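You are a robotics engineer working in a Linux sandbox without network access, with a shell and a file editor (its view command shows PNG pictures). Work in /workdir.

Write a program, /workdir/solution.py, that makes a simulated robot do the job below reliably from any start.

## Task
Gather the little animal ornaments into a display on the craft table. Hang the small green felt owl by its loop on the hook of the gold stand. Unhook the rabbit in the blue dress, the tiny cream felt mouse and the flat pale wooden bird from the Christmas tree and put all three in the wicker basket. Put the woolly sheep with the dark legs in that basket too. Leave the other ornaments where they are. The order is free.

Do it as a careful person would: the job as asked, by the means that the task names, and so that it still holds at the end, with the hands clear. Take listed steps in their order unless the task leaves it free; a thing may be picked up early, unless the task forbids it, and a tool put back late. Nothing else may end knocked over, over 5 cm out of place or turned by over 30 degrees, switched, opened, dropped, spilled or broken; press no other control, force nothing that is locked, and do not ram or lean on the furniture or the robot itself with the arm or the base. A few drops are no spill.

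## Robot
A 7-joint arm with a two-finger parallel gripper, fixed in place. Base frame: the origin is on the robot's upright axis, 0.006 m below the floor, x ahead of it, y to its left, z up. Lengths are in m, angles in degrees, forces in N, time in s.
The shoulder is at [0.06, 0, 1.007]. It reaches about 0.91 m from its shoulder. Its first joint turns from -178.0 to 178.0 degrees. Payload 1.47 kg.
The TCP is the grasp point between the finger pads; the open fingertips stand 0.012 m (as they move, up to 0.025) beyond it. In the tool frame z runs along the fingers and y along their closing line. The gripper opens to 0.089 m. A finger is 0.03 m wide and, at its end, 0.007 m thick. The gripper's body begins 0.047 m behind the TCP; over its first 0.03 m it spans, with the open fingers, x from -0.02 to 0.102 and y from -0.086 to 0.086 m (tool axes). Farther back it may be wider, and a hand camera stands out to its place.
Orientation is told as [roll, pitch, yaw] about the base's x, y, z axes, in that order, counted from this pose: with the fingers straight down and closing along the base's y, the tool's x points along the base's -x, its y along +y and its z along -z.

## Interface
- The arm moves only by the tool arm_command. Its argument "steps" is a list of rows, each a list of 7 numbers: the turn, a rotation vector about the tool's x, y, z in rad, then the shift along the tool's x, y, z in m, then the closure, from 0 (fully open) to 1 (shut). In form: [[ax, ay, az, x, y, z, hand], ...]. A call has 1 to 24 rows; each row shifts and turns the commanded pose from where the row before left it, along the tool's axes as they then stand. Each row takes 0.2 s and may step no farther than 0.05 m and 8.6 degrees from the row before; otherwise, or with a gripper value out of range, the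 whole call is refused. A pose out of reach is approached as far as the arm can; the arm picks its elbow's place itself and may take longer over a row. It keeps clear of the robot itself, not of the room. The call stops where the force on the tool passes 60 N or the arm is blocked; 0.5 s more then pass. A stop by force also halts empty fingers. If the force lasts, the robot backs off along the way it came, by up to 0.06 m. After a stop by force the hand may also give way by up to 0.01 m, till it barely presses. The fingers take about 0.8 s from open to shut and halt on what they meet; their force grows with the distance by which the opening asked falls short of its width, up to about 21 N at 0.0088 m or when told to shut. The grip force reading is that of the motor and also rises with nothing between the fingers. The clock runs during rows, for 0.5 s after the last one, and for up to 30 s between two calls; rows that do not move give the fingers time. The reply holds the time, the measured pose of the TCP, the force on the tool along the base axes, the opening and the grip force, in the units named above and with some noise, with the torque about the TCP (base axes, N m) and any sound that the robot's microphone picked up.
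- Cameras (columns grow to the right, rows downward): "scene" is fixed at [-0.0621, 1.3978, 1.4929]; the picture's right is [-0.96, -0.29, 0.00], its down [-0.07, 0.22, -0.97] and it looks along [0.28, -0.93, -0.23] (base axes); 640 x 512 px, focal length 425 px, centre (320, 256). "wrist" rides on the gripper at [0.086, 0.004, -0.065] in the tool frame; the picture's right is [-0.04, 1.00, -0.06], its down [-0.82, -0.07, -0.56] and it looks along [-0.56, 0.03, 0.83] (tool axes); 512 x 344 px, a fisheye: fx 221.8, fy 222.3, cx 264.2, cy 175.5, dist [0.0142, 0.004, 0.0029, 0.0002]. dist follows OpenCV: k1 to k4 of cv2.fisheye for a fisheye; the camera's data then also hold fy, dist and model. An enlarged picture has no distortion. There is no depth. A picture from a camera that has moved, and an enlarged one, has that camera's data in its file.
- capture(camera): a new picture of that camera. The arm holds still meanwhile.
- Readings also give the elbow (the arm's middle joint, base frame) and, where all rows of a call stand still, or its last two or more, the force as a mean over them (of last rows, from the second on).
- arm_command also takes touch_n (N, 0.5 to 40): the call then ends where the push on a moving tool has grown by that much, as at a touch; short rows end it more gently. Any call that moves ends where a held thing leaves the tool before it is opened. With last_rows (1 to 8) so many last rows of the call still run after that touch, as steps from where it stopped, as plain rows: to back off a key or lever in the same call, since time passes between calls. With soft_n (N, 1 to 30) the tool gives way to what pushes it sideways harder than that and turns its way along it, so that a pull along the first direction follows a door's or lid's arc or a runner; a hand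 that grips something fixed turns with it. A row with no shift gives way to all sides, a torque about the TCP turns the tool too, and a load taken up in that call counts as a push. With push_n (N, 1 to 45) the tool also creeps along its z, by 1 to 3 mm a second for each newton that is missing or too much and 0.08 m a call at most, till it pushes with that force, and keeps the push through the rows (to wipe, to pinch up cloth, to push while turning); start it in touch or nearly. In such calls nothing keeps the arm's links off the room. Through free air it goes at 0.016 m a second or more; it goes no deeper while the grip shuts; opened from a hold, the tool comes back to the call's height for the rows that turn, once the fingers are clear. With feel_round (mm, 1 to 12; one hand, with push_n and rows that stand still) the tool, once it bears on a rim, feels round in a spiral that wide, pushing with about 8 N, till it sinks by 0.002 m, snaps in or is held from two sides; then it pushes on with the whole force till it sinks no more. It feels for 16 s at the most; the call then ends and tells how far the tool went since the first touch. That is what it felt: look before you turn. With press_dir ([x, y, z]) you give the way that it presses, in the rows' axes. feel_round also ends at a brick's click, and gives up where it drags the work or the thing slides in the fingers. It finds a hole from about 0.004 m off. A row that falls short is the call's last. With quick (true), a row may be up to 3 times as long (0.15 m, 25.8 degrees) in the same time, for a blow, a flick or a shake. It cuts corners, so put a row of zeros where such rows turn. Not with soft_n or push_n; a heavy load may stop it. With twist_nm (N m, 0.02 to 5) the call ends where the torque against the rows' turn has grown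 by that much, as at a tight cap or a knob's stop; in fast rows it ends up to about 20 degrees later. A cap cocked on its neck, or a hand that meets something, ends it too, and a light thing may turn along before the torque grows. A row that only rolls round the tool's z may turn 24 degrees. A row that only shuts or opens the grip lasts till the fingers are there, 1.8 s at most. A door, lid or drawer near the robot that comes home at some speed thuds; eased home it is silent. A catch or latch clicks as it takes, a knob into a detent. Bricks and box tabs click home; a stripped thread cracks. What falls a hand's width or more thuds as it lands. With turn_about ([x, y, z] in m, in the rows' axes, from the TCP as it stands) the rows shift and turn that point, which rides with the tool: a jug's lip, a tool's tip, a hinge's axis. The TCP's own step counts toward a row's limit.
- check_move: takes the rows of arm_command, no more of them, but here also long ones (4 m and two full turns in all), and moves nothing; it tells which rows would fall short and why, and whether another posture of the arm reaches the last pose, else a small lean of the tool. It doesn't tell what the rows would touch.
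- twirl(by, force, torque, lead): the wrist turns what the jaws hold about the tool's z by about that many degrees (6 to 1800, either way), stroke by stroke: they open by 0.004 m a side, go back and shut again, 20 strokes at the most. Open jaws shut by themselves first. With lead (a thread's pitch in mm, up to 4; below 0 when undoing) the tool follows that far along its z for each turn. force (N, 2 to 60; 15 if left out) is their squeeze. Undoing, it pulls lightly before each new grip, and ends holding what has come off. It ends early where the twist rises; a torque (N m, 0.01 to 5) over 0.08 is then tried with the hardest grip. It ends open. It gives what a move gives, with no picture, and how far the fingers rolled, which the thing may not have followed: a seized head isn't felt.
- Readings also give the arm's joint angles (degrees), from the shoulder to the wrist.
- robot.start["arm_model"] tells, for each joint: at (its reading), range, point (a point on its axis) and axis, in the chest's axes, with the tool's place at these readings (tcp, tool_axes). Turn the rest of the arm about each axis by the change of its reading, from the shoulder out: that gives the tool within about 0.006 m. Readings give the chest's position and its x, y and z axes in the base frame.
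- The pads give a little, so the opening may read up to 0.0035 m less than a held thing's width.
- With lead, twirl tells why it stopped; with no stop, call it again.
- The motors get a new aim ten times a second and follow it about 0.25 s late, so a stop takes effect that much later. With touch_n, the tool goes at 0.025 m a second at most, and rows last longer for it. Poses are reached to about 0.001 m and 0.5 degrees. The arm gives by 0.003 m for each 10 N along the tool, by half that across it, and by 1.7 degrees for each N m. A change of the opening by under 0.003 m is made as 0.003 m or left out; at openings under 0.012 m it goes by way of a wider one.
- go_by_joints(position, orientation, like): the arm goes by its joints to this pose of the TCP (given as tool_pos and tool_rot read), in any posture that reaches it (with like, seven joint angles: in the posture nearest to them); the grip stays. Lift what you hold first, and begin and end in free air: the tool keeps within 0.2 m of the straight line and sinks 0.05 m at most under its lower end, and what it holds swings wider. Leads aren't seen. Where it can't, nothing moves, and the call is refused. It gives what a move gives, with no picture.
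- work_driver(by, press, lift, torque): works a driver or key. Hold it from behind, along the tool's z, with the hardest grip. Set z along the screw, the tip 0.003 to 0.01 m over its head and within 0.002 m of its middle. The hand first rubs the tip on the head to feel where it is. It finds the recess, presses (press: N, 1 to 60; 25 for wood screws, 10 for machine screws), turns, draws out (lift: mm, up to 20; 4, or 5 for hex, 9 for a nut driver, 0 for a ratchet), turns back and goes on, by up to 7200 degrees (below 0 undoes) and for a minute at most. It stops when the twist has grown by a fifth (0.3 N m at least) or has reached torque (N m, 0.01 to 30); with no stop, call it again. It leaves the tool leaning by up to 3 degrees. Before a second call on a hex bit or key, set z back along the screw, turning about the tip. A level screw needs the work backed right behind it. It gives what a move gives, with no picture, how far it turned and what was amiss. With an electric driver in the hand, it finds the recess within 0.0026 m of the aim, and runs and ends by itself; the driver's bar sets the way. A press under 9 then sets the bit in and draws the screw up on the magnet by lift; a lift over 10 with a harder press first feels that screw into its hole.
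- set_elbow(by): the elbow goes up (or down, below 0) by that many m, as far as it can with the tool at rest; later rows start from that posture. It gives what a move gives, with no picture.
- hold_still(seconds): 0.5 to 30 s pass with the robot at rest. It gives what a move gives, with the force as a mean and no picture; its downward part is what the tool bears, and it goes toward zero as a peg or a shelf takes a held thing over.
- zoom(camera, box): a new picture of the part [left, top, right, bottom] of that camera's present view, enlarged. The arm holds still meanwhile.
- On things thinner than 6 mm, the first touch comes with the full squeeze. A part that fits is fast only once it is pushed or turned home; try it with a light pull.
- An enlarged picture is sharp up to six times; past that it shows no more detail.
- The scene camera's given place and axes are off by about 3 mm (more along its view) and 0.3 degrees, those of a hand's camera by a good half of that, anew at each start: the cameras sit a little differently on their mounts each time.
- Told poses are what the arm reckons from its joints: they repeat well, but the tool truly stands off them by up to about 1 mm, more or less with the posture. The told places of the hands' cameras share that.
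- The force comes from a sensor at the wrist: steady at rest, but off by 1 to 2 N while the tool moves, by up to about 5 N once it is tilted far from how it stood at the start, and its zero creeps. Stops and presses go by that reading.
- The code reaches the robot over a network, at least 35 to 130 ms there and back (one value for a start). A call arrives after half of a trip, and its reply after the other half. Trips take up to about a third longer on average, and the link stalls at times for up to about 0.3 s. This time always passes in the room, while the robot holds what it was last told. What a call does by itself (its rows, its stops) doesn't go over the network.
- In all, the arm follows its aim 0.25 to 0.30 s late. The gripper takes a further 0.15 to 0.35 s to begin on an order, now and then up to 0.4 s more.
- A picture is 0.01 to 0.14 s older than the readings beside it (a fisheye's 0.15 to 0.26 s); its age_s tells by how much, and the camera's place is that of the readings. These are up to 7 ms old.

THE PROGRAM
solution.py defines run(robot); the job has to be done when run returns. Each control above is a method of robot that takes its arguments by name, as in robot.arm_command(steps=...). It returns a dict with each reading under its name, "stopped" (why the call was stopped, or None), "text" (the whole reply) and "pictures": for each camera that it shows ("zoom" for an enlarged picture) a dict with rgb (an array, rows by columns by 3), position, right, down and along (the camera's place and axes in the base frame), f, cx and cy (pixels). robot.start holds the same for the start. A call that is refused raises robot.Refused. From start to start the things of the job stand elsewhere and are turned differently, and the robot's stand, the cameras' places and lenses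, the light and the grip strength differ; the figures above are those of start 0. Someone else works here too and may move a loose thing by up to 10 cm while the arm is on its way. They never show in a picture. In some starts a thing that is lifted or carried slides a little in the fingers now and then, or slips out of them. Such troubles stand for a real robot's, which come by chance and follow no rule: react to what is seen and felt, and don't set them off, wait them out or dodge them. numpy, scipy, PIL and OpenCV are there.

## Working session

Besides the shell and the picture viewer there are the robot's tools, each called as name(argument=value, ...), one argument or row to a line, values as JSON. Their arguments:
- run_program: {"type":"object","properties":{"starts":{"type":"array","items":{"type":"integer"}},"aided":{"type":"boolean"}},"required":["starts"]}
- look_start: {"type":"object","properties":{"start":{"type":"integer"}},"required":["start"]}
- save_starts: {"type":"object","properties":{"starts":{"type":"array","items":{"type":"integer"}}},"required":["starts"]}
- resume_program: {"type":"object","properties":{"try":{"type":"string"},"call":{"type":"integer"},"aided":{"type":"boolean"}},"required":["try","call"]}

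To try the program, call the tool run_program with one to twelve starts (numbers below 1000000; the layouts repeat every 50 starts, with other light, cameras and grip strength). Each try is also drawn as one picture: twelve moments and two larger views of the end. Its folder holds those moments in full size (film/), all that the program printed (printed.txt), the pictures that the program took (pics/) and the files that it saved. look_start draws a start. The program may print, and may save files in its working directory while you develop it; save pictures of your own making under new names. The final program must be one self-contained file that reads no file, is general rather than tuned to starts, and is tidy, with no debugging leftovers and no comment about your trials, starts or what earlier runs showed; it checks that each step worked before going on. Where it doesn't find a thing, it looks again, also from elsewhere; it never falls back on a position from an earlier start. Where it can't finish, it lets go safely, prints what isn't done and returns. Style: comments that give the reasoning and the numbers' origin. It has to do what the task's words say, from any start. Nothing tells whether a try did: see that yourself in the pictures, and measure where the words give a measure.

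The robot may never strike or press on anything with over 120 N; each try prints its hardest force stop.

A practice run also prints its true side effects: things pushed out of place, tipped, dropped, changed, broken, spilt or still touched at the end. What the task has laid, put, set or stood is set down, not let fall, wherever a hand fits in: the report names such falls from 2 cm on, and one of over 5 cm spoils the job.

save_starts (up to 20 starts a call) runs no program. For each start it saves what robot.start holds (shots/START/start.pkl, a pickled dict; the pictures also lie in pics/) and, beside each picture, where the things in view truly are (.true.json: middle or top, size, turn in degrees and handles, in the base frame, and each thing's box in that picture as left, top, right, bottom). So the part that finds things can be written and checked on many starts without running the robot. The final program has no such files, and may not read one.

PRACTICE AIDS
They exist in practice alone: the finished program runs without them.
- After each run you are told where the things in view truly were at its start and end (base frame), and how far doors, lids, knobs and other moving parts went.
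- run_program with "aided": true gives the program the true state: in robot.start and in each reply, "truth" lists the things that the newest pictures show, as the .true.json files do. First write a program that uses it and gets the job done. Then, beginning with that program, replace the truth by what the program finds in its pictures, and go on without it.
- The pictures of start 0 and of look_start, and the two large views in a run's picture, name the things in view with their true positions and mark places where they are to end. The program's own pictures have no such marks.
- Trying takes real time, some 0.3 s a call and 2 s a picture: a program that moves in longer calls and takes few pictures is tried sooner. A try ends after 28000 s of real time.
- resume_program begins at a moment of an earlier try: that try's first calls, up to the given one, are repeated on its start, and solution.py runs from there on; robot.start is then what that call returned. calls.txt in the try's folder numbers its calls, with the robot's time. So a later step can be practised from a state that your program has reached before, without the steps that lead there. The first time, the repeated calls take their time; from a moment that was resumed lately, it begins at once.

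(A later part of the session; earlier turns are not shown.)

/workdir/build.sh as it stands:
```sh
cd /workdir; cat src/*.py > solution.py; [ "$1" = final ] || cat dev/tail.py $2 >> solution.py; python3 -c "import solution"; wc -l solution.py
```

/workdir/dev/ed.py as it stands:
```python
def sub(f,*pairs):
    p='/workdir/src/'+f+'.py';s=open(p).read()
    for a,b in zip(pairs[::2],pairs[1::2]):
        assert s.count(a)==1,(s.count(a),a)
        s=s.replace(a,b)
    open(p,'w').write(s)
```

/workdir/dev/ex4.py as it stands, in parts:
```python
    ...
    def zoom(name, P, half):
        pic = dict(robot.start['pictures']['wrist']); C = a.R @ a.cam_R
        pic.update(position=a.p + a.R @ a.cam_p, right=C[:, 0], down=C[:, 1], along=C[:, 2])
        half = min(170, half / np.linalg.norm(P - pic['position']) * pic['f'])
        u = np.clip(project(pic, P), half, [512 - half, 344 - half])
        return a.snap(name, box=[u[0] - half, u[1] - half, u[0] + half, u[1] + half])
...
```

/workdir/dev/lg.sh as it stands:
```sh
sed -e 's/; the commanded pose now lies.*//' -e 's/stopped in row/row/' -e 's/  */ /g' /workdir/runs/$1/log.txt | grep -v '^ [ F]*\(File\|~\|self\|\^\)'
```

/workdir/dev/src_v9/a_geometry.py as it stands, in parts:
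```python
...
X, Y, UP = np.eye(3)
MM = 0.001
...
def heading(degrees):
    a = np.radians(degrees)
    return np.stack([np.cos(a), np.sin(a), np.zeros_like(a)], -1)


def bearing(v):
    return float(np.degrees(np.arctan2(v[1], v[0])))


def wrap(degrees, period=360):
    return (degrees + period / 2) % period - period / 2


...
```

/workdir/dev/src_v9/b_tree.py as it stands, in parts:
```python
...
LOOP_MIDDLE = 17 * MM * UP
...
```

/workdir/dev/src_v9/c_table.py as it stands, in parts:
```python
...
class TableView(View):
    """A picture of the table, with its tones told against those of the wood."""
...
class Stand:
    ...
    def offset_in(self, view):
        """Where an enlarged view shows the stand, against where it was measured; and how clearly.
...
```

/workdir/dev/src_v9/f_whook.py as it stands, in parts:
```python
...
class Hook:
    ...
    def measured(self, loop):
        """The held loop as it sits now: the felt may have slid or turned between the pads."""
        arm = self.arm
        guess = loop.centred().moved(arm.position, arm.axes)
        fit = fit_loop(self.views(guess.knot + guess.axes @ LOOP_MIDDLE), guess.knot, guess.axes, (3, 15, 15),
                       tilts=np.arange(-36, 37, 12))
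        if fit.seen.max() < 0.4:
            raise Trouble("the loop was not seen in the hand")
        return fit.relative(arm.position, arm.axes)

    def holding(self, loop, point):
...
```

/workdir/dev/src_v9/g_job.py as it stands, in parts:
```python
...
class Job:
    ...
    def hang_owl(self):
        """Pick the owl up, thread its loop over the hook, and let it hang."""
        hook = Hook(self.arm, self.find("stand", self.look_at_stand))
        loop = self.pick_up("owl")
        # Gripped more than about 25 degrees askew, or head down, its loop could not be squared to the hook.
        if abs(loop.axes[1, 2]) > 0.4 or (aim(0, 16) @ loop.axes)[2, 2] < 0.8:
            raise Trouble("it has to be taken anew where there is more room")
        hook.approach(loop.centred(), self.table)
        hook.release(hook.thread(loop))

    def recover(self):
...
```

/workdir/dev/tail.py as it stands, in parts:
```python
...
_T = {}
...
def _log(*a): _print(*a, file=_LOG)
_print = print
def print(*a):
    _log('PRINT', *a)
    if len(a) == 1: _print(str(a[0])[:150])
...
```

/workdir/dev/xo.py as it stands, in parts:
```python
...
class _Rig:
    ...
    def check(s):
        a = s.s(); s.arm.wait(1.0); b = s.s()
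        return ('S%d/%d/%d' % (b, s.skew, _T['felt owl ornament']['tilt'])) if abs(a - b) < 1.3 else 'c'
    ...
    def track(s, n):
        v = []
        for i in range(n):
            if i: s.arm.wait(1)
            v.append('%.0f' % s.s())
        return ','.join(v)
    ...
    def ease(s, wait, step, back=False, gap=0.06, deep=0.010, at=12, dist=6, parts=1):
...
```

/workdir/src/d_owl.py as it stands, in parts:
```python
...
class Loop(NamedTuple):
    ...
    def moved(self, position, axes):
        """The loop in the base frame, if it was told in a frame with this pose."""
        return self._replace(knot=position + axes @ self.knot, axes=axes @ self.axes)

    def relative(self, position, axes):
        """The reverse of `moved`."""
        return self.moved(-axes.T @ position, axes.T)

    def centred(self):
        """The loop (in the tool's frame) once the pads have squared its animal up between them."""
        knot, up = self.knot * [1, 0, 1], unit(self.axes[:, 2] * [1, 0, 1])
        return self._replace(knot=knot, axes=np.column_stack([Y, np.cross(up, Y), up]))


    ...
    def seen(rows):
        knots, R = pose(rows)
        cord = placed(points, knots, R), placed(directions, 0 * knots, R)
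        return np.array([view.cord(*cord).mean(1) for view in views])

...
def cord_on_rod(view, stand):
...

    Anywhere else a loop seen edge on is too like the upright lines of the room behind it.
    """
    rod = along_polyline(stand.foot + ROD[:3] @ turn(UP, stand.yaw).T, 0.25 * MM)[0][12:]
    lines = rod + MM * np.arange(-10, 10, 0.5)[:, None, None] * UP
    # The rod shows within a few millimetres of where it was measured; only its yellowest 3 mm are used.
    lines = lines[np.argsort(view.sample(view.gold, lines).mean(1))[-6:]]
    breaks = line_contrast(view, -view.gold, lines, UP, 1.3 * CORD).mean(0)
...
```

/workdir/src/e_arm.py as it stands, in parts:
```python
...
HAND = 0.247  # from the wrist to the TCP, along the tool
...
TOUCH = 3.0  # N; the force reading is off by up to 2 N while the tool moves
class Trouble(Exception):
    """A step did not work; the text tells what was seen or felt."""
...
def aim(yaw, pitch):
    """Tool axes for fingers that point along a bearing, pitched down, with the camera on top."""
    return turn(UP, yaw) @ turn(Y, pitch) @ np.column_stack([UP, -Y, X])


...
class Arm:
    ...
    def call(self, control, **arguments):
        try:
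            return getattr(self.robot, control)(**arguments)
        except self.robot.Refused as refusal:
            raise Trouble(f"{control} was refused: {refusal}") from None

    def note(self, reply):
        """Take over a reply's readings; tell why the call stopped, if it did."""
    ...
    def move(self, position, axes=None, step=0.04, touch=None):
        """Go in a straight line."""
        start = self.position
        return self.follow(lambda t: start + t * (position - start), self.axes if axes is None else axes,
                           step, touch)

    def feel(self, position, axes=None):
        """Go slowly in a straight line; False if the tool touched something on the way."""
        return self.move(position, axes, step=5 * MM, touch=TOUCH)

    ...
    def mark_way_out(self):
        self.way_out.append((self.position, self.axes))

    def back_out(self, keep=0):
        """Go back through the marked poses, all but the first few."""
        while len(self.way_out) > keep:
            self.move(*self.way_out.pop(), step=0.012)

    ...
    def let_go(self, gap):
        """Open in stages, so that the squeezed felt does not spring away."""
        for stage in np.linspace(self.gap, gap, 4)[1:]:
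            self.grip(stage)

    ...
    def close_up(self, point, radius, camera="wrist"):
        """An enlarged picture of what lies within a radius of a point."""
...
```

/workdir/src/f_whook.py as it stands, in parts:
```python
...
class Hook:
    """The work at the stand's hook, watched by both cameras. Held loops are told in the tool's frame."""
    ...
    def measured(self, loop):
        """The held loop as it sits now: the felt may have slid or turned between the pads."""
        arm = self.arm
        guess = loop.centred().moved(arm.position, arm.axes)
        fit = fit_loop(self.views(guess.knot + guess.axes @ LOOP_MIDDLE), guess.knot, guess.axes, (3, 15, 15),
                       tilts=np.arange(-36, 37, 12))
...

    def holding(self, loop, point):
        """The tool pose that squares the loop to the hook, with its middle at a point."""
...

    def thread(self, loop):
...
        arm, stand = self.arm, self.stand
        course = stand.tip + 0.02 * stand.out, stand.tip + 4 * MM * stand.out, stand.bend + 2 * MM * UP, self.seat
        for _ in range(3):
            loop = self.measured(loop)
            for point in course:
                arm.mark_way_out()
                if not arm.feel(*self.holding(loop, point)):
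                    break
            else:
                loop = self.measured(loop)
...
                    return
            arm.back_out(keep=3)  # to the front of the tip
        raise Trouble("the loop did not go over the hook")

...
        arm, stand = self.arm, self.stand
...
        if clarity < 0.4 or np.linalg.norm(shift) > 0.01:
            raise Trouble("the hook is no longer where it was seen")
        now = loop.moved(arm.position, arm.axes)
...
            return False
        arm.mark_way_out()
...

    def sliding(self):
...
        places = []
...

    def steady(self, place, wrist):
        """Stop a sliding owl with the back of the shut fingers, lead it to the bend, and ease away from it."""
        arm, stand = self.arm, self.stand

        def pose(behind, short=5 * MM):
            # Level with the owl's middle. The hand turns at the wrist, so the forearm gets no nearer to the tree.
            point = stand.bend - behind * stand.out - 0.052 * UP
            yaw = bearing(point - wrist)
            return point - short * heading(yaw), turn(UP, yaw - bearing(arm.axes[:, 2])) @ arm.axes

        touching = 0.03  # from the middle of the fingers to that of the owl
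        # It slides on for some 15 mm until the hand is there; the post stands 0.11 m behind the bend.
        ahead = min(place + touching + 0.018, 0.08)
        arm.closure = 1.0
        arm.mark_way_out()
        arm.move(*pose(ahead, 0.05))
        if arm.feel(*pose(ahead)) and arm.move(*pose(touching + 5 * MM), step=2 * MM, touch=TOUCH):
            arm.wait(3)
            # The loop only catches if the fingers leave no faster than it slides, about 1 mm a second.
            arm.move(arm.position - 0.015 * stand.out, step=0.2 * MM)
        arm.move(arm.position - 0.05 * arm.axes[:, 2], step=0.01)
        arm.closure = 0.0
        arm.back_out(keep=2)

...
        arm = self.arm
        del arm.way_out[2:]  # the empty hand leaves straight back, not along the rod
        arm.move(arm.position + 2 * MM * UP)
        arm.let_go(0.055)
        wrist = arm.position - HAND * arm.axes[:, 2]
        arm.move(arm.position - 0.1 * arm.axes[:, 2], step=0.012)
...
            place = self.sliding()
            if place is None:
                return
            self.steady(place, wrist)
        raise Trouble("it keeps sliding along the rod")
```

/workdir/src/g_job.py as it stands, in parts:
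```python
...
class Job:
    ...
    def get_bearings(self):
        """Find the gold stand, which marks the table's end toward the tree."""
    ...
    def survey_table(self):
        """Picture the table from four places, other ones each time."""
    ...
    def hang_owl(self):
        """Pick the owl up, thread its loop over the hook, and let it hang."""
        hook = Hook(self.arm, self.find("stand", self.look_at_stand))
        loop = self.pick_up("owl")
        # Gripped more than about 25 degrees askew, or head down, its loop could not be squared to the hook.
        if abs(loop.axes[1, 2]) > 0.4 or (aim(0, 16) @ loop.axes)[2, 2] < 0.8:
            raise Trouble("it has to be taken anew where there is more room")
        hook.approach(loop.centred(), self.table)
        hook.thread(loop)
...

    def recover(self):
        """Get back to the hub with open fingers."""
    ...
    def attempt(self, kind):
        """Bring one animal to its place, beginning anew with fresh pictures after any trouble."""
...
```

```bash
cd /workdir/dev; python3 - <<'E'
from ed import *
p='/workdir/src/f_whook.py';s=open(p).read()
a=s.index('    def thread(self');b=s.index('    def steady(self');c=s.index('    def release(self')
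s=s[:a]+'''    def thread(self, loop):
        """Lead the loop over the tip and along the rod, and lower its top onto the rod."""
        arm, stand = self.arm, self.stand
        course = stand.tip + 0.02 * stand.out, stand.tip + 4 * MM * stand.out, stand.bend + 2 * MM * UP, self.seat
        for _ in range(3):
            loop = self.measured(loop)
            for point in course:
                arm.mark_way_out()
                if not arm.feel(*self.holding(loop, point)):
                    break
            else:
                loop = self.measured(loop)
                if self.caught(loop):
                    return
            arm.back_out(keep=3)  # to the front of the tip
        raise Trouble("the loop did not go over the hook")

    def caught(self, loop):
        """Whether the rod runs through the loop: it has to look so, and to bear a light pull."""
        arm, stand = self.arm, self.stand
        view = TableView(arm.close_up(stand.bend, 0.045))
        shift, clarity = stand.offset_in(view)
        if clarity < 0.4 or np.linalg.norm(shift) > 0.01:
            raise Trouble("the hook is no longer where it was seen")
        now = loop.moved(arm.position, arm.axes)
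        miss = self.seat - now.knot - now.axes @ LOOP_MIDDLE
        if np.linalg.norm(miss @ now.axes[:, 1:]) > 0.01 or cord_on_rod(view, stand) is None:  # 1 cm of play
            return False
        arm.mark_way_out()
        arm.feel(arm.position + miss)
        # The loop's top is 13 mm over the rod now, give or take that play.
        return not arm.move(arm.position - 0.023 * now.axes[:, 2], step=MM, touch=TOUCH)

    def sliding(self):
        """How far behind the bend the hanging loop has got, if it slides along the rod; None if it stays."""
        places = []
        for seconds in 0.5, 1.5, 6:
            self.arm.wait(seconds)
            view = TableView(self.arm.close_up(self.stand.bend - 0.03 * self.stand.out, 0.06))
            places.append(cord_on_rod(view, self.stand))
            if places[-1] is None:
                raise Trouble("it was not seen on the hook after letting go")
            if places[-1] - places[0] > 2 * MM:  # twice what a loop at rest seems to move
                return places[-1]
        return None

'''+s[b:c]+'''    def release(self):
        """Let go, and see that the owl hangs and stays."""
        arm = self.arm
        del arm.way_out[2:]  # the empty hand leaves straight back, not along the rod
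        arm.move(arm.position + 2 * MM * UP)
        arm.let_go(0.055)
        wrist = arm.position - HAND * arm.axes[:, 2]
        arm.move(arm.position - 0.1 * arm.axes[:, 2], step=0.012)
        for _ in range(15):
            place = self.sliding()
            if place is None:
                return
            self.steady(place, wrist)
        raise Trouble("it keeps sliding along the rod")
'''
open(p,'w').write(s)
sub('f_whook','''        if fit.seen.max() < 0.4:
            raise Trouble("the loop was not seen in the hand")
        return fit.relative(arm.position, arm.axes)
''','''        # Against something of its own colour the cord hardly shows, and chance lines score up to 0.45.
        return fit.relative(arm.position, arm.axes) if fit.seen.mean() > 0.5 else loop.centred()
''')
sub('d_owl','''"""How far behind the bend a cord breaks the rod's gold, and by how much (in yellowness).''','''"""How far behind the bend a cord crosses in front of the gold rod; None if there is none.''',
'''    return (stand.bend - rod[np.argmax(breaks)]) @ stand.out, breaks.max()
''','''    # Cord is less yellow than the rod by 0.3 or more, and the rod's own shine by a tenth of that.
    return (stand.bend - rod[np.argmax(breaks)]) @ stand.out if breaks.max() > 0.12 else None
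''')
sub('g_job','''        hook.release(hook.thread(loop))
''','''        hook.thread(loop)
        hook.release()
''')
E
cd ..; cat > dev/x12.py <<'E'
def _release(self):
    arm, stand = self.arm, self.stand; rng = np.random.default_rng(int(1e4 * arm.position[0]))
    del arm.way_out[2:]
    arm.move(arm.position + 2 * MM * UP); arm.let_go(0.055); R0 = arm.axes
    fwd = heading(stand.yaw - 90)
    def see(wait=2):
        pl = []
        for w in 0.5, wait:
            arm.wait(w); pl.append(cord_on_rod(TableView(arm.robot.r.zoom(camera='wrist', box=[150, 0, 370, 220])['pictures']['zoom']), stand))
        return pl[1], pl[1] - pl[0] > 1.5 * MM
    def pose(behind, short, down, yaw, pitch):
        return stand.bend - behind * MM * stand.out - down * MM * UP - short * MM * fwd, aim(stand.yaw - 90 - yaw, pitch)
    pitch = -np.degrees(np.arcsin(R0[2, 2])); _print('pitch', round(pitch), 'yaw', round(wrap(stand.yaw - 90 - bearing(R0[:, 2]))))
    home = pose(30, 70, 52, 5, pitch)
    arm.move(arm.position - 0.05 * fwd); arm.move(*home)
    place, moving = see(); n = 0
    for k in range(60):
        short, down, yaw, step, wait = rng.uniform([-4, 40, -5, 0.15, 0.5], [20, 72, 14, 0.45, 4])
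        g = short, down, yaw, pitch
        ahead = min(1e3 * place + 45, 80); arm.closure = 1
        arm.move(*pose(ahead, 50, *g[1:])); arm.move(*pose(ahead, *g), step=0.012); arm.move(*pose(35, *g), step=2 * MM if moving else 8 * MM)
        if moving:
            arm.wait(wait); arm.move(arm.position - 0.015 * stand.out, step=step * MM)
        else: arm.move(arm.position - 0.015 * stand.out)
        arm.move(arm.position - 0.05 * arm.axes[:, 2], step=0.012); arm.move(*home)
        was = moving; place, moving = see()
        if was: _log('TRIAL', *np.round([short, down, yaw, step, wait], 2), 'c' if moving else 'S%d' % (1e3 * place)); n += 1
        if n >= 36: break
Hook.release = _release
def _run(robot):
    job = Job(robot); job.get_bearings(); job.survey_table()
    print(job.attempt('owl')); job.recover()
E
sh build.sh dev dev/x12.py
```

```text
1731 solution.py
```

run_program(
  starts=[453,460,462,465,468],
)

```text
start 453: the program ran to its end; ended at 386 s after 270 calls; force stops 0; side effects: owl is still touched; picture: runs/083_start453/film.png
truly, at the start (base frame, m): felt owl ornament middle [0.524, 0.017, 0.772], turned 4.0 degrees; display stand hook top [0.719, 0.054, 1.061], turned -158.0 degrees; wooden bird ornament middle [0.265, -0.476, 1.39], turned -87.0 degrees; wicker basket middle [0.461, 0.336, 0.807], turned -65.0 degrees; felt rabbit ornament middle [0.268, -0.561, 1.589], turned -87.0 degrees; felt mouse ornament middle [0.303, -0.487, 1.517], turned -87.0 degrees; felt sheep ornament middle [0.405, -0.019, 0.771], turned 5.0 degrees
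truly, at the end (base frame, m): display stand hook top [0.719, 0.054, 1.061], turned -158.0 degrees; wooden bird ornament middle [0.265, -0.476, 1.39], turned -87.0 degrees; wicker basket middle [0.461, 0.336, 0.807], turned -65.0 degrees; felt rabbit ornament middle [0.268, -0.561, 1.589], turned -87.0 degrees; felt mouse ornament middle [0.303, -0.487, 1.517], turned -87.0 degrees; felt sheep ornament middle [0.405, -0.019, 0.771], turned 5.0 degrees
truly, parts that move: green fold-out ornament cover turns from 0 (shut) to 355 (open) degrees: -0 at the start, -0 to -0 on the way, -0 at the end
The owl: it slipped from the fingers.
The owl: the owl was not seen on the table.
The owl: the owl was not seen on the table.
The owl: the owl was not seen on the table.
The owl: the owl was not seen on the table.
False

start 460: the program ran to its end; ended at 559 s after 346 calls; force stops 0; side effects: none; picture: runs/083_start460/film.png
truly, at the start (base frame, m): felt owl ornament middle [0.407, 0.584, 0.78], turned 51.0 degrees; display stand hook top [0.491, 0.744, 1.069], turned -114.0 degrees; wooden bird ornament middle [0.592, 0.059, 1.398], turned -40.0 degrees; wicker basket middle [0.181, 0.68, 0.816], turned -14.0 degrees; felt rabbit ornament middle [0.656, 0.003, 1.597], turned -40.0 degrees; felt mouse ornament middle [0.626, 0.079, 1.525], turned -40.0 degrees; felt sheep ornament middle [0.352, 0.473, 0.779], turned 52.0 degrees; large lace bow middle [0.511, -0.051, 1.133], turned -40.0 degrees; large ribbon bow middle [0.54, -0.128, 1.246], turned -40.0 degrees; pink paper honeycomb drop middle [0.577, -0.117, 1.071], turned -40.0 degrees; knitted skate ornament middle [0.608, -0.17, 1.332], turned -40.0 degrees; white paper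 honeycomb drop middle [0.569, -0.229, 1.056], turned -40.0 degrees; large bead garland middle [0.733, -0.123, 1.23]
truly, at the end (base frame, m): felt owl ornament middle [0.556, 0.716, 1.019], turned -176.0 degrees; display stand hook top [0.491, 0.744, 1.069], turned -114.0 degrees; wicker basket middle [0.181, 0.68, 0.816], turned -14.0 degrees; felt rabbit ornament middle [0.656, 0.003, 1.597], turned -40.0 degrees; felt mouse ornament middle [0.626, 0.079, 1.525], turned -40.0 degrees; felt sheep ornament middle [0.352, 0.473, 0.779], turned 52.0 degrees
truly, parts that move: right table drawer slides from 0 (shut) to 320 (open) mm: 0 at the start, 0 to 0 on the way, 0 at the end; green fold-out ornament cover turns from 0 (shut) to 355 (open) degrees: -0 at the start, -0 to -0 on the way, -0 at the end
pitch 8 yaw 6
The owl: stopped in row 3: the arm was blocked; the commanded pose is now the measured one.
The owl: the owl was not seen on the table.
The owl: the owl was not seen on the table.
The owl: the owl was not seen on the table.
The owl: the owl was not seen on the table.
False

start 462: the program ran to its end; ended at 1203 s after 733 calls; force stops 0; side effects: none; picture: runs/083_start462/film.png
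truly, at the start (base frame, m): felt owl ornament middle [0.511, 0.417, 0.776], turned 39.0 degrees; display stand hook top [0.63, 0.553, 1.064], turned -129.0 degrees; wicker basket middle [0.245, 0.644, 0.809], turned -39.0 degrees; felt rabbit ornament middle [0.634, -0.205, 1.592], turned -52.0 degrees; felt mouse ornament middle [0.621, -0.124, 1.52], turned -52.0 degrees; felt sheep ornament middle [0.432, 0.317, 0.774], turned 41.0 degrees; large lace bow middle [0.481, -0.228, 1.128], turned -52.0 degrees; large ribbon bow middle [0.495, -0.309, 1.241], turned -52.0 degrees; pink paper honeycomb drop middle [0.533, -0.306, 1.066], turned -52.0 degrees; knitted skate ornament middle [0.553, -0.364, 1.327], turned -52.0 degrees
truly, at the end (base frame, m): felt owl ornament middle [0.618, 0.563, 1.025], turned 164.0 degrees; display stand hook top [0.63, 0.553, 1.064], turned -129.0 degrees; wicker basket middle [0.245, 0.644, 0.809], turned -39.0 degrees; felt rabbit ornament middle [0.634, -0.205, 1.592], turned -52.0 degrees; felt mouse ornament middle [0.621, -0.124, 1.52], turned -52.0 degrees; felt sheep ornament middle [0.432, 0.317, 0.774], turned 41.0 degrees
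truly, parts that move: green fold-out ornament cover turns from 0 (shut) to 355 (open) degrees: -0 at the start, -0 to -0 on the way, -0 at the end; right table drawer slides from 0 (shut) to 320 (open) mm: 0 at the start, 0 to 0 on the way, 0 at the end
pitch 8 yaw -1
True

start 465: the program ran to its end; ended at 563 s after 342 calls; force stops 0; side effects: none; picture: runs/083_start465/film.png
truly, at the start (base frame, m): felt owl ornament middle [0.431, 0.313, 0.765], turned 46.0 degrees; display stand hook top [0.553, 0.463, 1.054], turned -117.0 degrees; wooden bird ornament middle [0.568, -0.226, 1.382], turned -45.0 degrees; wicker basket middle [0.152, 0.501, 0.799], turned 50.0 degrees; felt rabbit ornament middle [0.626, -0.288, 1.581], turned -45.0 degrees; felt mouse ornament middle [0.603, -0.209, 1.509], turned -45.0 degrees; felt sheep ornament middle [0.366, 0.208, 0.764], turned 47.0 degrees; large lace bow middle [0.477, -0.328, 1.118], turned -45.0 degrees; teal paper honeycomb ball middle [0.732, -0.006, 1.294], turned -45.0 degrees; large ribbon bow middle [0.5, -0.407, 1.23], turned -45.0 degrees; pink paper honeycomb drop middle [0.537, -0.4, 1.055], turned -45.0 degrees; knitted skate ornament middle [0.564, -0.456, 1.317], turned -45.0 degrees; mint bauble middle [0.689, -0.169, 1.576], turned -45.0 degrees; bauble middle [0.744, 0.156, 1.035], turned -45.0 degrees; large bead garland middle [0.692, -0.42, 1.214]
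truly, at the end (base frame, m): felt owl ornament middle [0.628, 0.431, 0.78], turned -89.0 degrees; display stand hook top [0.553, 0.463, 1.054], turned -117.0 degrees; wooden bird ornament middle [0.568, -0.226, 1.382], turned -45.0 degrees; wicker basket middle [0.152, 0.501, 0.799], turned 50.0 degrees; felt rabbit ornament middle [0.626, -0.288, 1.581], turned -45.0 degrees; felt mouse ornament middle [0.603, -0.209, 1.509], turned -45.0 degrees; felt sheep ornament middle [0.366, 0.208, 0.764], turned 47.0 degrees
truly, parts that move: green fold-out ornament cover turns from 0 (shut) to 355 (open) degrees: -0 at the start, -0 to -0 on the way, -0 at the end; brown fold-out ornament cover turns from 0 (shut) to 355 (open) degrees: 354.8 at the start, 354.8 to 354.8 on the way, 354.8 at the end
The owl: it slipped from the fingers.
pitch 8 yaw 8
The owl: stopped in row 2: the arm was blocked; the commanded pose is now the measured one.
The owl: the owl was not seen on the table.
The owl: the owl was not seen on the table.
The owl: the owl was not seen on the table.
False

start 468: the program ran to its end; ended at 1235 s after 561 calls; force stops 0; side effects: none; picture: runs/083_start468/film.png
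truly, at the start (base frame, m): felt owl ornament middle [0.398, 0.332, 0.772], turned 42.0 degrees; display stand hook top [0.553, 0.486, 1.061], turned -148.0 degrees; wooden bird ornament middle [0.5, -0.215, 1.39], turned -49.0 degrees; wicker basket middle [0.216, 0.457, 0.808], turned -32.0 degrees; felt rabbit ornament middle [0.555, -0.281, 1.589], turned -49.0 degrees; felt mouse ornament middle [0.537, -0.2, 1.517], turned -49.0 degrees; felt sheep ornament middle [0.327, 0.231, 0.771], turned 43.0 degrees; large lace bow middle [0.403, -0.311, 1.125], turned -49.0 degrees; teal paper honeycomb ball middle [0.678, -0.007, 1.302], turned -49.0 degrees; large ribbon bow middle [0.421, -0.392, 1.238], turned -49.0 degrees; pink paper honeycomb drop middle [0.459, -0.387, 1.063], turned -49.0 degrees
truly, at the end (base frame, m): felt owl ornament middle [0.592, 0.456, 0.785], turned -22.0 degrees; display stand hook top [0.553, 0.486, 1.061], turned -148.0 degrees; wooden bird ornament middle [0.5, -0.215, 1.39], turned -49.0 degrees; wicker basket middle [0.216, 0.457, 0.808], turned -32.0 degrees; felt rabbit ornament middle [0.555, -0.281, 1.589], turned -49.0 degrees; felt mouse ornament middle [0.537, -0.2, 1.517], turned -49.0 degrees; felt sheep ornament middle [0.327, 0.231, 0.771], turned 43.0 degrees
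truly, parts that move: green fold-out ornament cover turns from 0 (shut) to 355 (open) degrees: -0 at the start, -0 to -0 on the way, -0 at the end
pitch 8 yaw -3
True
```

```bash
cd /workdir; for s in 460 462 465 468; do echo == $s; grep TRIAL runs/083_start$s/log.txt | cut -c7- | sort -n | tr '\n' ';'; echo; done; sh dev/lg.sh 083_start460 | grep -B6 -m1 blocked | cut -c1-220; sh dev/lg.sh 083_start465 | grep -B3 -m1 blocked | cut -c1-220; sh dev/lg.sh 083_start453 | grep -B9 -A16 -m1 'slipped' | cut -c1-190; for s in 460 462 465 468; do sh dev/lg.sh 083_start$s | grep 'caught\|slipped' | cut -c1-190; done
```

```text
== 460
8.89 66.0 4.71 0.37 1.02 c;13.33 66.87 6.01 0.32 0.63 c;18.03 48.15 11.16 0.17 2.0 S17;
== 462
-3.59 42.3 1.13 0.29 0.62 S12;-1.4 66.6 9.48 0.26 3.02 S5;1.67 70.38 8.88 0.16 1.1 S22;3.98 47.1 -0.46 0.29 2.13 S18;5.53 46.65 13.75 0.18 2.18 S17;5.58 41.29 3.95 0.16 3.4 c;5.73 63.82 1.69 0.32 1.66 c;6.32 66.56 4.03 0.29 3.84 S8;6.86 70.19 7.01 0.44 2.88 S9;9.84 40.97 1.1 0.44 2.17 c;10.59 68.66 5.77 0.4 3.13 c;11.3 68.52 11.48 0.43 0.76 c;11.9 61.49 6.24 0.43 2.16 c;13.32 71.64 13.45 0.29 3.75 S11;14.39 68.55 -2.27 0.2 3.13 S12;15.78 49.34 3.75 0.34 1.36 c;16.65 51.75 -2.46 0.31 3.81 S19;16.79 53.63 -0.27 0.31 2.06 S9;18.57 66.08 -2.27 0.4 2.79 S9;
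== 465
13.5 66.98 13.51 0.22 2.98 c;19.38 48.59 10.41 0.16 1.69 S14;
== 468
-3.13 45.46 6.44 0.43 2.91 c;-2.78 43.02 -3.67 0.37 1.21 c;-2.68 55.28 10.4 0.39 1.57 c;-1.75 57.94 -2.41 0.31 3.14 c;-0.9 46.8 2.46 0.15 1.37 c;-0.36 57.63 -1.56 0.3 0.68 c;0.67 67.91 -4.89 0.21 2.9 c;1.23 41.23 0.6 0.21 3.39 c;1.72 40.38 -1.69 0.15 0.76 c;2.73 47.91 4.19 0.33 3.23 c;4.08 42.75 13.25 0.15 3.32 c;4.43 69.78 2.21 0.38 2.63 c;4.51 55.54 7.16 0.2 2.62 c;4.69 57.33 10.51 0.41 2.76 c;4.8 46.98 2.81 0.2 3.29 c;7.85 44.93 -3.04 0.17 2.02 c;8.53 54.49 4.64 0.28 4.0 c;8.81 52.89 3.42 0.2 1.54 c;10.9 53.72 11.79 0.28 1.89 c;11.29 56.69 11.84 0.33 1.7 c;12.63 40.52 10.78 0.39 1.89 c;12.63 51.72 10.9 0.32 1.56 c;12.88 44.35 -4.28 0.38 2.9 c;13.71 58.72 2.11 0.45 1.01 c;13.72 58.11 5.7 0.2 0.59 S21;14.35 60.14 13.0 0.33 2.95 c;14.62 55.22 7.73 0.23 1.72 c;14.9 49.87 -1.52 0.34 1.3 c;15.56 47.52 0.31 0.26 2.6 S16;15.76 50.61 13.13 0.36 3.94 c;16.24 43.48 0.24 0.25 3.43 c;17.01 43.46 0.7 0.4 1.06 c;17.44 56.08 10.22 0.38 1.69 c;19.0 66.62 10.43 0.37 0.62 c;19.58 68.49 9.23 0.23 2.09 c;19.96 57.17 3.63 0.38 3.9 c;
102 _release:1724 t198 [0.481 0.676 1.012] [ 60 48 -7 89 -11 -39 13] [ 0. -0.4 -0.1] 0.0 21.0
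103 _release:1724 t199 [0.468 0.675 1.019] [ 60 46 -7 91 -11 -40 12] [0.3 0. 0.1] 0.0 20.8
104 see:1708 t201 [0.468 0.675 1.019] [ 60 46 -7 91 -11 -40 12] [ 0.3 -0.3 0. ] 0.0 21.4
105 see:1708 t203 [0.468 0.675 1.019] [ 60 46 -7 91 -11 -40 12] [ 0.4 -0.1 0.1] 0.0 21.7
TRIAL 13.33 66.87 6.01 0.32 0.63 c
106 _release:1720 t205 [0.518 0.676 1.016] [ 40 57 9 70 -50 -34 32] [-0.1 0.1 0. ] 0.0 21.4
107 _release:1720 t206 [0.523 0.693 1.015] [ 39 61 13 61 -56 -30 36] [-0.2 0.3 0.2] 0.0 20.7 the forearm leant on something, up to 32 N stops so far: 1 row 3: the arm was blocked; the commanded pose is now the measured o
156 see:1708 t286 [0.529 0.396 0.998] [ 37 28 -12 128 -36 -66 19] [ 1.7 -0.5 0.8] 0.0 22.9
157 see:1708 t289 [0.529 0.396 0.998] [ 37 28 -12 128 -36 -66 19] [ 1.6 -0.5 0.9] 0.0 22.6
TRIAL 13.5 66.98 13.51 0.22 2.98 c
158 _release:1720 t290 [0.57 0.398 0.99 ] [ 31 38 -14 112 -50 -67 30] [ 1.6 -0.5 0.6] 0.0 22.6 the forearm leant on something, up to 59 N stops so far: 1 row 2: the arm was blocked; the commanded pose is now the measured
34 pick_up:1392 t50 [0.525 0.038 0.78 ] [ 0 18 4 129 -2 33 98] [-0.4 -0.1 1.7] 0.058 0.0 row 13: TOUCH
35 pick_up:1397 t50 [0.525 0.039 0.785] [ 0 17 4 129 -2 34 98] [-0.1 0. 0.1] 0.058 0.1
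36 take:808 t52 [0.525 0.038 0.785] [ 0 17 4 129 -2 34 98] [-0.3 0. 0.4] 0.0164 28.0
37 take:809 t53 [0.525 0.038 0.785] [ 0 17 4 129 -2 34 98] [0. 0. 0.] 0.0164 27.7
38 pick_up:1400 t55 [0.523 0.038 0.833] [ 0 10 4 128 -1 41 97] [-0.4 -0.1 0. ] 0.0164 28.2
39 pick_up:1400 t56 [0.524 0.038 0.903] [ 0 4 4 124 0 53 96] [-0.1 0.1 0.2] 0.0164 28.3
40 approach:1051 t60 [0.493 0.057 0.918] [ 5 -9 3 138 1 41 0] [-0.1 0.1 0.2] 0.0164 28.2
41 raise_elbow:823 t60 [0.493 0.057 0.918] [ 5 -9 3 138 1 41 0] [ 0. -0.1 0.3] 0.0164 27.7 out of reach, approached as far as the arm can: row 1
42 approach:1054 t62 [0.516 0.06 0.966] [ 6 -20 2 158 3 0 -2] [0.2 0.7 0.8] 0.0 21.8 heard: thud, thud row 5: the held thing left the tool; the commanded pose is now the measured one
PRINT The owl: it slipped from the fingers.
43 to_table:1195 t63 [0.493 0.057 0.918] [ 4 -9 3 138 1 41 0] [ 0.3 -0.1 0.4] 0.0 22.5 heard: thud
44 to_table:1202 t66 [0.458 0.131 1.22 ] [ 9 -4 8 79 0 105 0] [0.4 0. 0.3] 0.0 22.2
45 untwist:828 t67 [0.459 0.132 1.22 ] [ 9 -4 8 79 0 105 0] [ 0.1 -0.1 0.3] 0.0 21.7
46 set_down:1454 t68 [0.459 0.131 1.22 ] [ 9 -30 6 115 5 66 -4] [0.1 0.5 0.5] 0.0 21.9
48 set_down:1457 t71 [0.552 0.101 0.929] [ 19 8 -8 114 1 58 -91] [0.2 0. 0.4] 0.0 21.8
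49 set_down:1459 t76 [0.549 0.1 0.811] [ 18 18 -6 121 3 40 -92] [0.4 0.1 0.3] 0.0 21.7
50 set_down:1459 t78 [0.549 0.1 0.782] [ 17 22 -6 122 3 36 -92] [0.7 0.1 0.9] 0.0 22.0 row 8: TOUCH
51 set_down:1460 t80 [0.549 0.101 0.783] [ 17 22 -6 122 3 36 -92] [1.2 0.3 2.7] 0.0196 0.1
52 set_down:1460 t82 [0.549 0.1 0.783] [ 17 22 -6 122 3 36 -92] [0.1 0. 0.9] 0.04 0.4
53 set_down:1460 t84 [0.549 0.1 0.783] [ 17 22 -6 122 3 36 -92] [0.1 0.2 0.3] 0.0599 0.2
54 to_table:1195 t87 [0.55 0.101 0.929] [ 17 8 -6 114 1 58 -91] [0.1 0. 0.1] 0.0599 0.0
55 to_table:1202 t90 [0.459 0.132 1.22 ] [ 18 -4 0 79 0 105 0] [0.1 0. 0.7] 0.0599 0.0
56 untwist:828 t90 [0.459 0.131 1.22 ] [ 18 -4 0 79 0 105 0] [0.1 0.1 0.2] 0.0599 0.0
57 to_table:1202 t91 [0.459 0.131 1.22 ] [ 18 -3 0 78 0 106 0] [0.5 0. 0.2] 0.0599 0.0
58 untwist:828 t92 [0.459 0.131 1.22 ] [ 18 -4 0 79 0 105 0] [0.4 0.4 0.2] 0.0599 0.0
59 survey_table:1234 t94 [0.341 0.377 1.25 ] [ 32 -20 16 101 8 69 -6] [-0.1 0.5 0.3] 0.0599 0.1
56 caught:1090 t84 [0.471 0.733 1.03 ] [ 60 54 1 74 -2 -30 1] [ 0. -0.4 0. ] 0.0152 25.4
57 caught:1092 t89 [0.471 0.733 1.016] [ 60 55 1 74 -2 -31 1] [ 0.3 -0.2 0.2] 0.0152 25.8 row 17: TOUCH
54 caught:1090 t81 [0.613 0.547 1.023] [ 54 46 -23 92 -24 -44 32] [-1.1 0.5 -0.8] 0.016 28.2
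55 caught:1092 t84 [0.613 0.547 1.01 ] [ 54 48 -23 92 -22 -45 30] [-0.8 1.1 -0.5] 0.016 27.3 row 15: TOUCH
PRINT The owl: it slipped from the fingers.
117 caught:1090 t190 [0.535 0.454 1.012] [ 43 30 -11 122 -27 -58 18] [ 1.6 -0.3 0.8] 0.0147 28.2
118 caught:1092 t194 [0.537 0.454 0.999] [ 43 32 -10 122 -26 -60 17] [ 1.2 -0.9 1.6] 0.0147 27.7 row 18: TOUCH
54 caught:1090 t74 [0.534 0.486 1.016] [ 64 31 -13 120 21 -52 -4] [ 0. -0.4 -0.3] 0.0168 27.8
55 caught:1092 t78 [0.533 0.486 1.005] [ 66 33 -15 120 21 -53 -2] [-0.4 -0.2 0.7] 0.0168 27.6 row 15: TOUCH
```

```bash
cd /workdir; cp -r src dev/src_v10; cat dev/xo.py > dev/x12.py; cat >> dev/x12.py <<'E'
def _run(robot):
    s = _Rig(robot); arm = s.arm
    _print('off', s.off, s.track(5))
    s.R0 = aim(bearing(s.fwd), 8); s.off = s.R0.T @ (-0.0148 * s.fwd - 0.016 * UP)
    for kw in [dict(step=0.3), dict(step=0.3, deep=0.0), dict(step=1.0)]:
        res = []
        for k in range(8):
            if s.check() != 'c': s.moving()
            res.append(s.ease(back=True, wait=3, at=16, dist=15, **kw))
        _print(*[f'{k}={v}' for k, v in kw.items()], *res, flush=True)
E
sh build.sh dev dev/x12.py; sh dev/lg.sh 081_start453 | sed -n 4,14p | cut -c1-150
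```

```text
1854 solution.py
8 check:1703 t422 [0.701 0.059 1.006] [ 21 31 -29 126 -23 -62 24] [1.5 1.8 1. ] 0.0547 0.1
11 ease:1772 t423 [ 0.673 -0.008 1.006] [ 15 30 -33 129 -34 -69 28] [1.5 1.6 1.1] 0.0 22.9
12 ease:1772 t424 [0.729 0.015 1. ] [ 17 36 -30 119 -24 -61 27] [1.4 1.3 1.3] 0.0 22.7
13 ease:1773 t428 [0.718 0.042 1.001] [ 21 33 -29 123 -19 -60 24] [1.6 1.7 1.2] 0.0 23.1
14 ease:1774 t432 [0.718 0.042 1.001] [ 21 33 -29 123 -19 -60 24] [1.7 1.6 1.1] 0.0 23.2
15 ease:1776 t434 [0.719 0.039 1.001] [ 21 33 -29 123 -20 -60 24] [1.5 1.7 1.2] 0.0 22.5
16 ease:1777 t436 [0.719 0.039 1.001] [ 21 33 -29 123 -20 -60 24] [1.7 1.7 1.2] 0.0 22.5
17 ease:1776 t439 [0.721 0.035 1.001] [ 20 34 -29 122 -20 -60 25] [1.5 1.7 1.2] 0.0 23.1
18 ease:1777 t440 [0.721 0.035 1.001] [ 20 34 -29 122 -20 -60 25] [1.6 1.7 1.3] 0.0 22.9
19 ease:1776 t443 [0.723 0.033 1.001] [ 20 34 -29 122 -20 -60 25] [1.5 1.8 1.2] 0.0 22.7
20 ease:1777 t444 [0.723 0.033 1.001] [ 20 34 -29 122 -20 -60 25] [1.5 1.8 1.1] 0.0 22.2
```

resume_program(
  try="083_start468",
  call=55,
  aided=true,
)

```text
start 468: the program ran to its end; ended at 707 s after 377 calls; force stops 0; side effects: none; picture: runs/084_start468/film.png
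truly, at the start (base frame, m): felt owl ornament middle [0.398, 0.332, 0.772], turned 42.0 degrees; display stand hook top [0.553, 0.486, 1.061], turned -148.0 degrees; wooden bird ornament middle [0.5, -0.215, 1.39], turned -49.0 degrees; wicker basket middle [0.216, 0.457, 0.808], turned -32.0 degrees; felt rabbit ornament middle [0.555, -0.281, 1.589], turned -49.0 degrees; felt mouse ornament middle [0.537, -0.2, 1.517], turned -49.0 degrees; felt sheep ornament middle [0.327, 0.231, 0.771], turned 43.0 degrees; large lace bow middle [0.403, -0.311, 1.125], turned -49.0 degrees; teal paper honeycomb ball middle [0.678, -0.007, 1.302], turned -49.0 degrees; large ribbon bow middle [0.421, -0.392, 1.238], turned -49.0 degrees; pink paper honeycomb drop middle [0.459, -0.387, 1.063], turned -49.0 degrees
truly, at the end (base frame, m): felt owl ornament middle [0.555, 0.484, 1.022], turned 143.0 degrees; display stand hook top [0.553, 0.486, 1.061], turned -148.0 degrees; wooden bird ornament middle [0.5, -0.215, 1.39], turned -49.0 degrees; wicker basket middle [0.216, 0.457, 0.808], turned -32.0 degrees; felt rabbit ornament middle [0.555, -0.281, 1.589], turned -49.0 degrees; felt mouse ornament middle [0.537, -0.2, 1.517], turned -49.0 degrees; felt sheep ornament middle [0.327, 0.231, 0.771], turned 43.0 degrees; ornament display stand middle [0.573, 0.454, 0.914], turned -148.0 degrees; small cream paper honeycomb ball middle [0.736, 0.603, 0.8], turned 124.0 degrees; bauble middle [0.7, 0.155, 1.042], turned -49.0 degrees; brown paper honeycomb drop middle [0.666, 0.704, 0.793], turned -111.0 degrees; mint paper honeycomb ball middle [0.597, 0.766, 0.819], turned 128.0 degrees; bauble middle [0.701, 0.205, 0.782], turned -49.0 degrees; small green paper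 honeycomb ball middle [0.826, 0.228, 0.901], turned -49.0 degrees; shallow card tray middle [0.661, 0.72, 0.781], turned -50.0 degrees; small green fold-out paper ornament middle [0.302, 0.641, 0.759], turned -59.0 degrees
truly, parts that move: green fold-out ornament cover turns from 0 (shut) to 355 (open) degrees: -0 at the start, -0 to -0 on the way, -0 at the end; right table drawer slides from 0 (shut) to 320 (open) mm: 0 at the start, 0 to 0 on the way, 0 at the end
off [-0.02  -0.001 -0.013] 3,-1,-1,-1,-1
step=0.3 c c c c c c c c
step=0.3 deep=0.0 c c c c c c S0/1/1 c
step=1.0 c c c c c c c c
```

```bash
cd /workdir; cat >> dev/xo.py <<'E'
    def square(s):
        s.R0 = aim(bearing(s.fwd), 8); s.off = s.R0.T @ (-0.0148 * s.fwd - 0.016 * UP)
    def at(s, a, short, down): return s.top + MM * (a * s.out - short * s.fwd - (down + 3) * UP)
    def push(s, to=18):
        arm = s.arm; arm.closure = 1; a = max(s.s() - 42, -62)
        arm.move(s.at(a, 55, 52), s.R0); arm.move(s.at(a, 8, 52), s.R0); arm.move(s.at(to - 30, 8, 52), step=4 * MM)
    def go(s, name, f, n):
        res = []
        for k in range(n):
            for i in range(5):
                if s.check() == 'c': break
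                s.push(); s.arm.move(s.at(-25, 55, 52))
            s.push(); note = f(k); s.arm.move(s.arm.position - 0.05 * s.fwd, step=0.012); res.append((note or '') + s.check())
        _print(name, *res, flush=True)
    def tilt(s):
        a = s.s(); return '(%d,%d,t%d)' % (a, s.skew, _T['felt owl ornament']['tilt'])
E
cat dev/xo.py > dev/x12.py; cat >> dev/x12.py <<'E'
def _run(robot):
    s = _Rig(robot); arm = s.arm; s.square(); arm.move(arm.position - 0.05 * s.fwd)
    def endon(k):
        arm.move(s.at(-12, 50, 52)); arm.move(s.at(8, 48, 60)); d = (5, 12)[k % 2]
        arm.move(s.at(8, 37 - d, 60), step=4 * MM); a = s.tilt(); arm.wait(2); a += s.tilt()
        arm.move(s.at(8, 42, 60), step=(0.4, 0.4, 1.5, 1.5)[k % 4] * MM); return a
    def below(k):
        arm.move(s.at(-12, 50, 52)); arm.move(s.at(8, 50, 102)); arm.move(s.at(6, 10, 102)); d = (2, 5)[k % 2]
        arm.move(s.at(6, 10, 94 - d), step=4 * MM); a = s.tilt(); arm.wait(2); a += s.tilt()
        arm.move(s.at(6, 10, 99), step=(0.3, 0.3, 1.5, 1.5)[k % 4] * MM); return a
    def steps(k):
        arm.wait(1)
        for i in range(4):
            row = [0, 0, 0, *(arm.axes.T @ s.out * -(0.6, 1.2)[k % 2] * MM).tolist(), 1]
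            arm.note(arm.call('arm_command', steps=([row] + [[0] * 6 + [1]] * 3) * 6))
    def slide_down(k):
        arm.wait(2); arm.move(arm.position - 0.045 * UP, step=(0.6, 2)[k % 2] * MM)
    def slide_back(k):
        arm.wait(2); arm.move(arm.position - 0.035 * s.fwd, step=(0.4, 1.5)[k % 2] * MM)
    def long(k):
        arm.wait(25); arm.move(arm.position - 0.008 * s.out, step=(0.4, 4)[k % 2] * MM)
    for f in steps, slide_back, long, endon: s.go(f.__name__, f, 8)
    for f in slide_down, below: s.go(f.__name__, f, 6)
E
sh build.sh dev dev/x12.py
```

```text
1883 solution.py
```

resume_program(
  try="083_start468",
  call=55,
  aided=true,
)

```text
start 468: the program ran to its end; ended at 1235 s after 632 calls; force stops 0; side effects: none; picture: runs/085_start468/film.png
truly, at the start (base frame, m): felt owl ornament middle [0.398, 0.332, 0.772], turned 42.0 degrees; display stand hook top [0.553, 0.486, 1.061], turned -148.0 degrees; wooden bird ornament middle [0.5, -0.215, 1.39], turned -49.0 degrees; wicker basket middle [0.216, 0.457, 0.808], turned -32.0 degrees; felt rabbit ornament middle [0.555, -0.281, 1.589], turned -49.0 degrees; felt mouse ornament middle [0.537, -0.2, 1.517], turned -49.0 degrees; felt sheep ornament middle [0.327, 0.231, 0.771], turned 43.0 degrees; large lace bow middle [0.403, -0.311, 1.125], turned -49.0 degrees; teal paper honeycomb ball middle [0.678, -0.007, 1.302], turned -49.0 degrees; large ribbon bow middle [0.421, -0.392, 1.238], turned -49.0 degrees; pink paper honeycomb drop middle [0.459, -0.387, 1.063], turned -49.0 degrees
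truly, at the end (base frame, m): felt owl ornament middle [0.585, 0.451, 0.802], turned 175.0 degrees; display stand hook top [0.553, 0.486, 1.061], turned -148.0 degrees; wooden bird ornament middle [0.5, -0.215, 1.39], turned -49.0 degrees; wicker basket middle [0.216, 0.457, 0.808], turned -32.0 degrees; felt rabbit ornament middle [0.555, -0.281, 1.589], turned -49.0 degrees; felt mouse ornament middle [0.537, -0.2, 1.517], turned -49.0 degrees; felt sheep ornament middle [0.327, 0.231, 0.771], turned 43.0 degrees; ornament display stand middle [0.573, 0.454, 0.914], turned -148.0 degrees; small cream paper honeycomb ball middle [0.736, 0.603, 0.8], turned 124.0 degrees; brown paper honeycomb drop middle [0.666, 0.704, 0.793], turned -111.0 degrees; mint paper honeycomb ball middle [0.597, 0.766, 0.819], turned 128.0 degrees; small green fold-out paper ornament middle [0.302, 0.641, 0.759], turned -59.0 degrees; green fold-out ornament cover middle [0.28, 0.649, 0.761], turned to -0.0 degrees (shut 0.0, open 355.0); shallow card tray middle [0.661, 0.72, 0.781], turned -50.0 degrees; bauble middle [0.7, 0.155, 1.042], turned -49.0 degrees; bauble middle [0.701, 0.205, 0.782], turned -49.0 degrees
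truly, parts that move: green fold-out ornament cover turns from 0 (shut) to 355 (open) degrees: -0 at the start, -0 to -0 on the way, -0 at the end
steps c c c c c c c c
slide_back c c c c c c c c
long c c c c c c c c
endon (4,-4,t4)(-1,-9,t3)c (-7,-21,t6)(-15,-8,t0)c (-6,-3,t1)(-12,0,t0)c (-4,-16,t9)(-14,-21,t1)c (-3,-4,t2)(-9,0,t0)c (-7,-22,t5)(-14,-6,t0)c (2,-4,t2)(-4,-3,t1)c (0,-12,t9)(-11,-21,t1)c
slide_down c c c c c c
~~~~~~^^
  File "solution.py", line 1768, in check
    a = s.s(); s.arm.wait(1.0); b = s.s()
                                    ~~~^^
  File "solution.py", line 1742, in s
    if c[2] < top[2] - 0.06: raise Trouble('fell')
                             ^^^^^^^^^^^^^^^^^^^^^
<run_path>.Trouble: fell
```

```bash
cd /workdir; ls; wc -l src/*; cat build.sh; ls runs | tail -8
```

```text
build.sh
dev
dump.py
pics
runs
shots
solution.py
src
start0
  166 src/a_geometry.py
  166 src/b_tree.py
  219 src/c_table.py
   86 src/d_owl.py
  209 src/e_arm.py
  151 src/f_room.py
  147 src/f_whook.py
  493 src/g_job.py
 1637 total
cd /workdir; cat src/*.py > solution.py; [ "$1" = final ] || cat dev/tail.py $2 >> solution.py; python3 -c "import solution"; wc -l solution.py
082_start469
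083_start453
083_start460
083_start462
083_start465
083_start468
084_start468
085_start468
```

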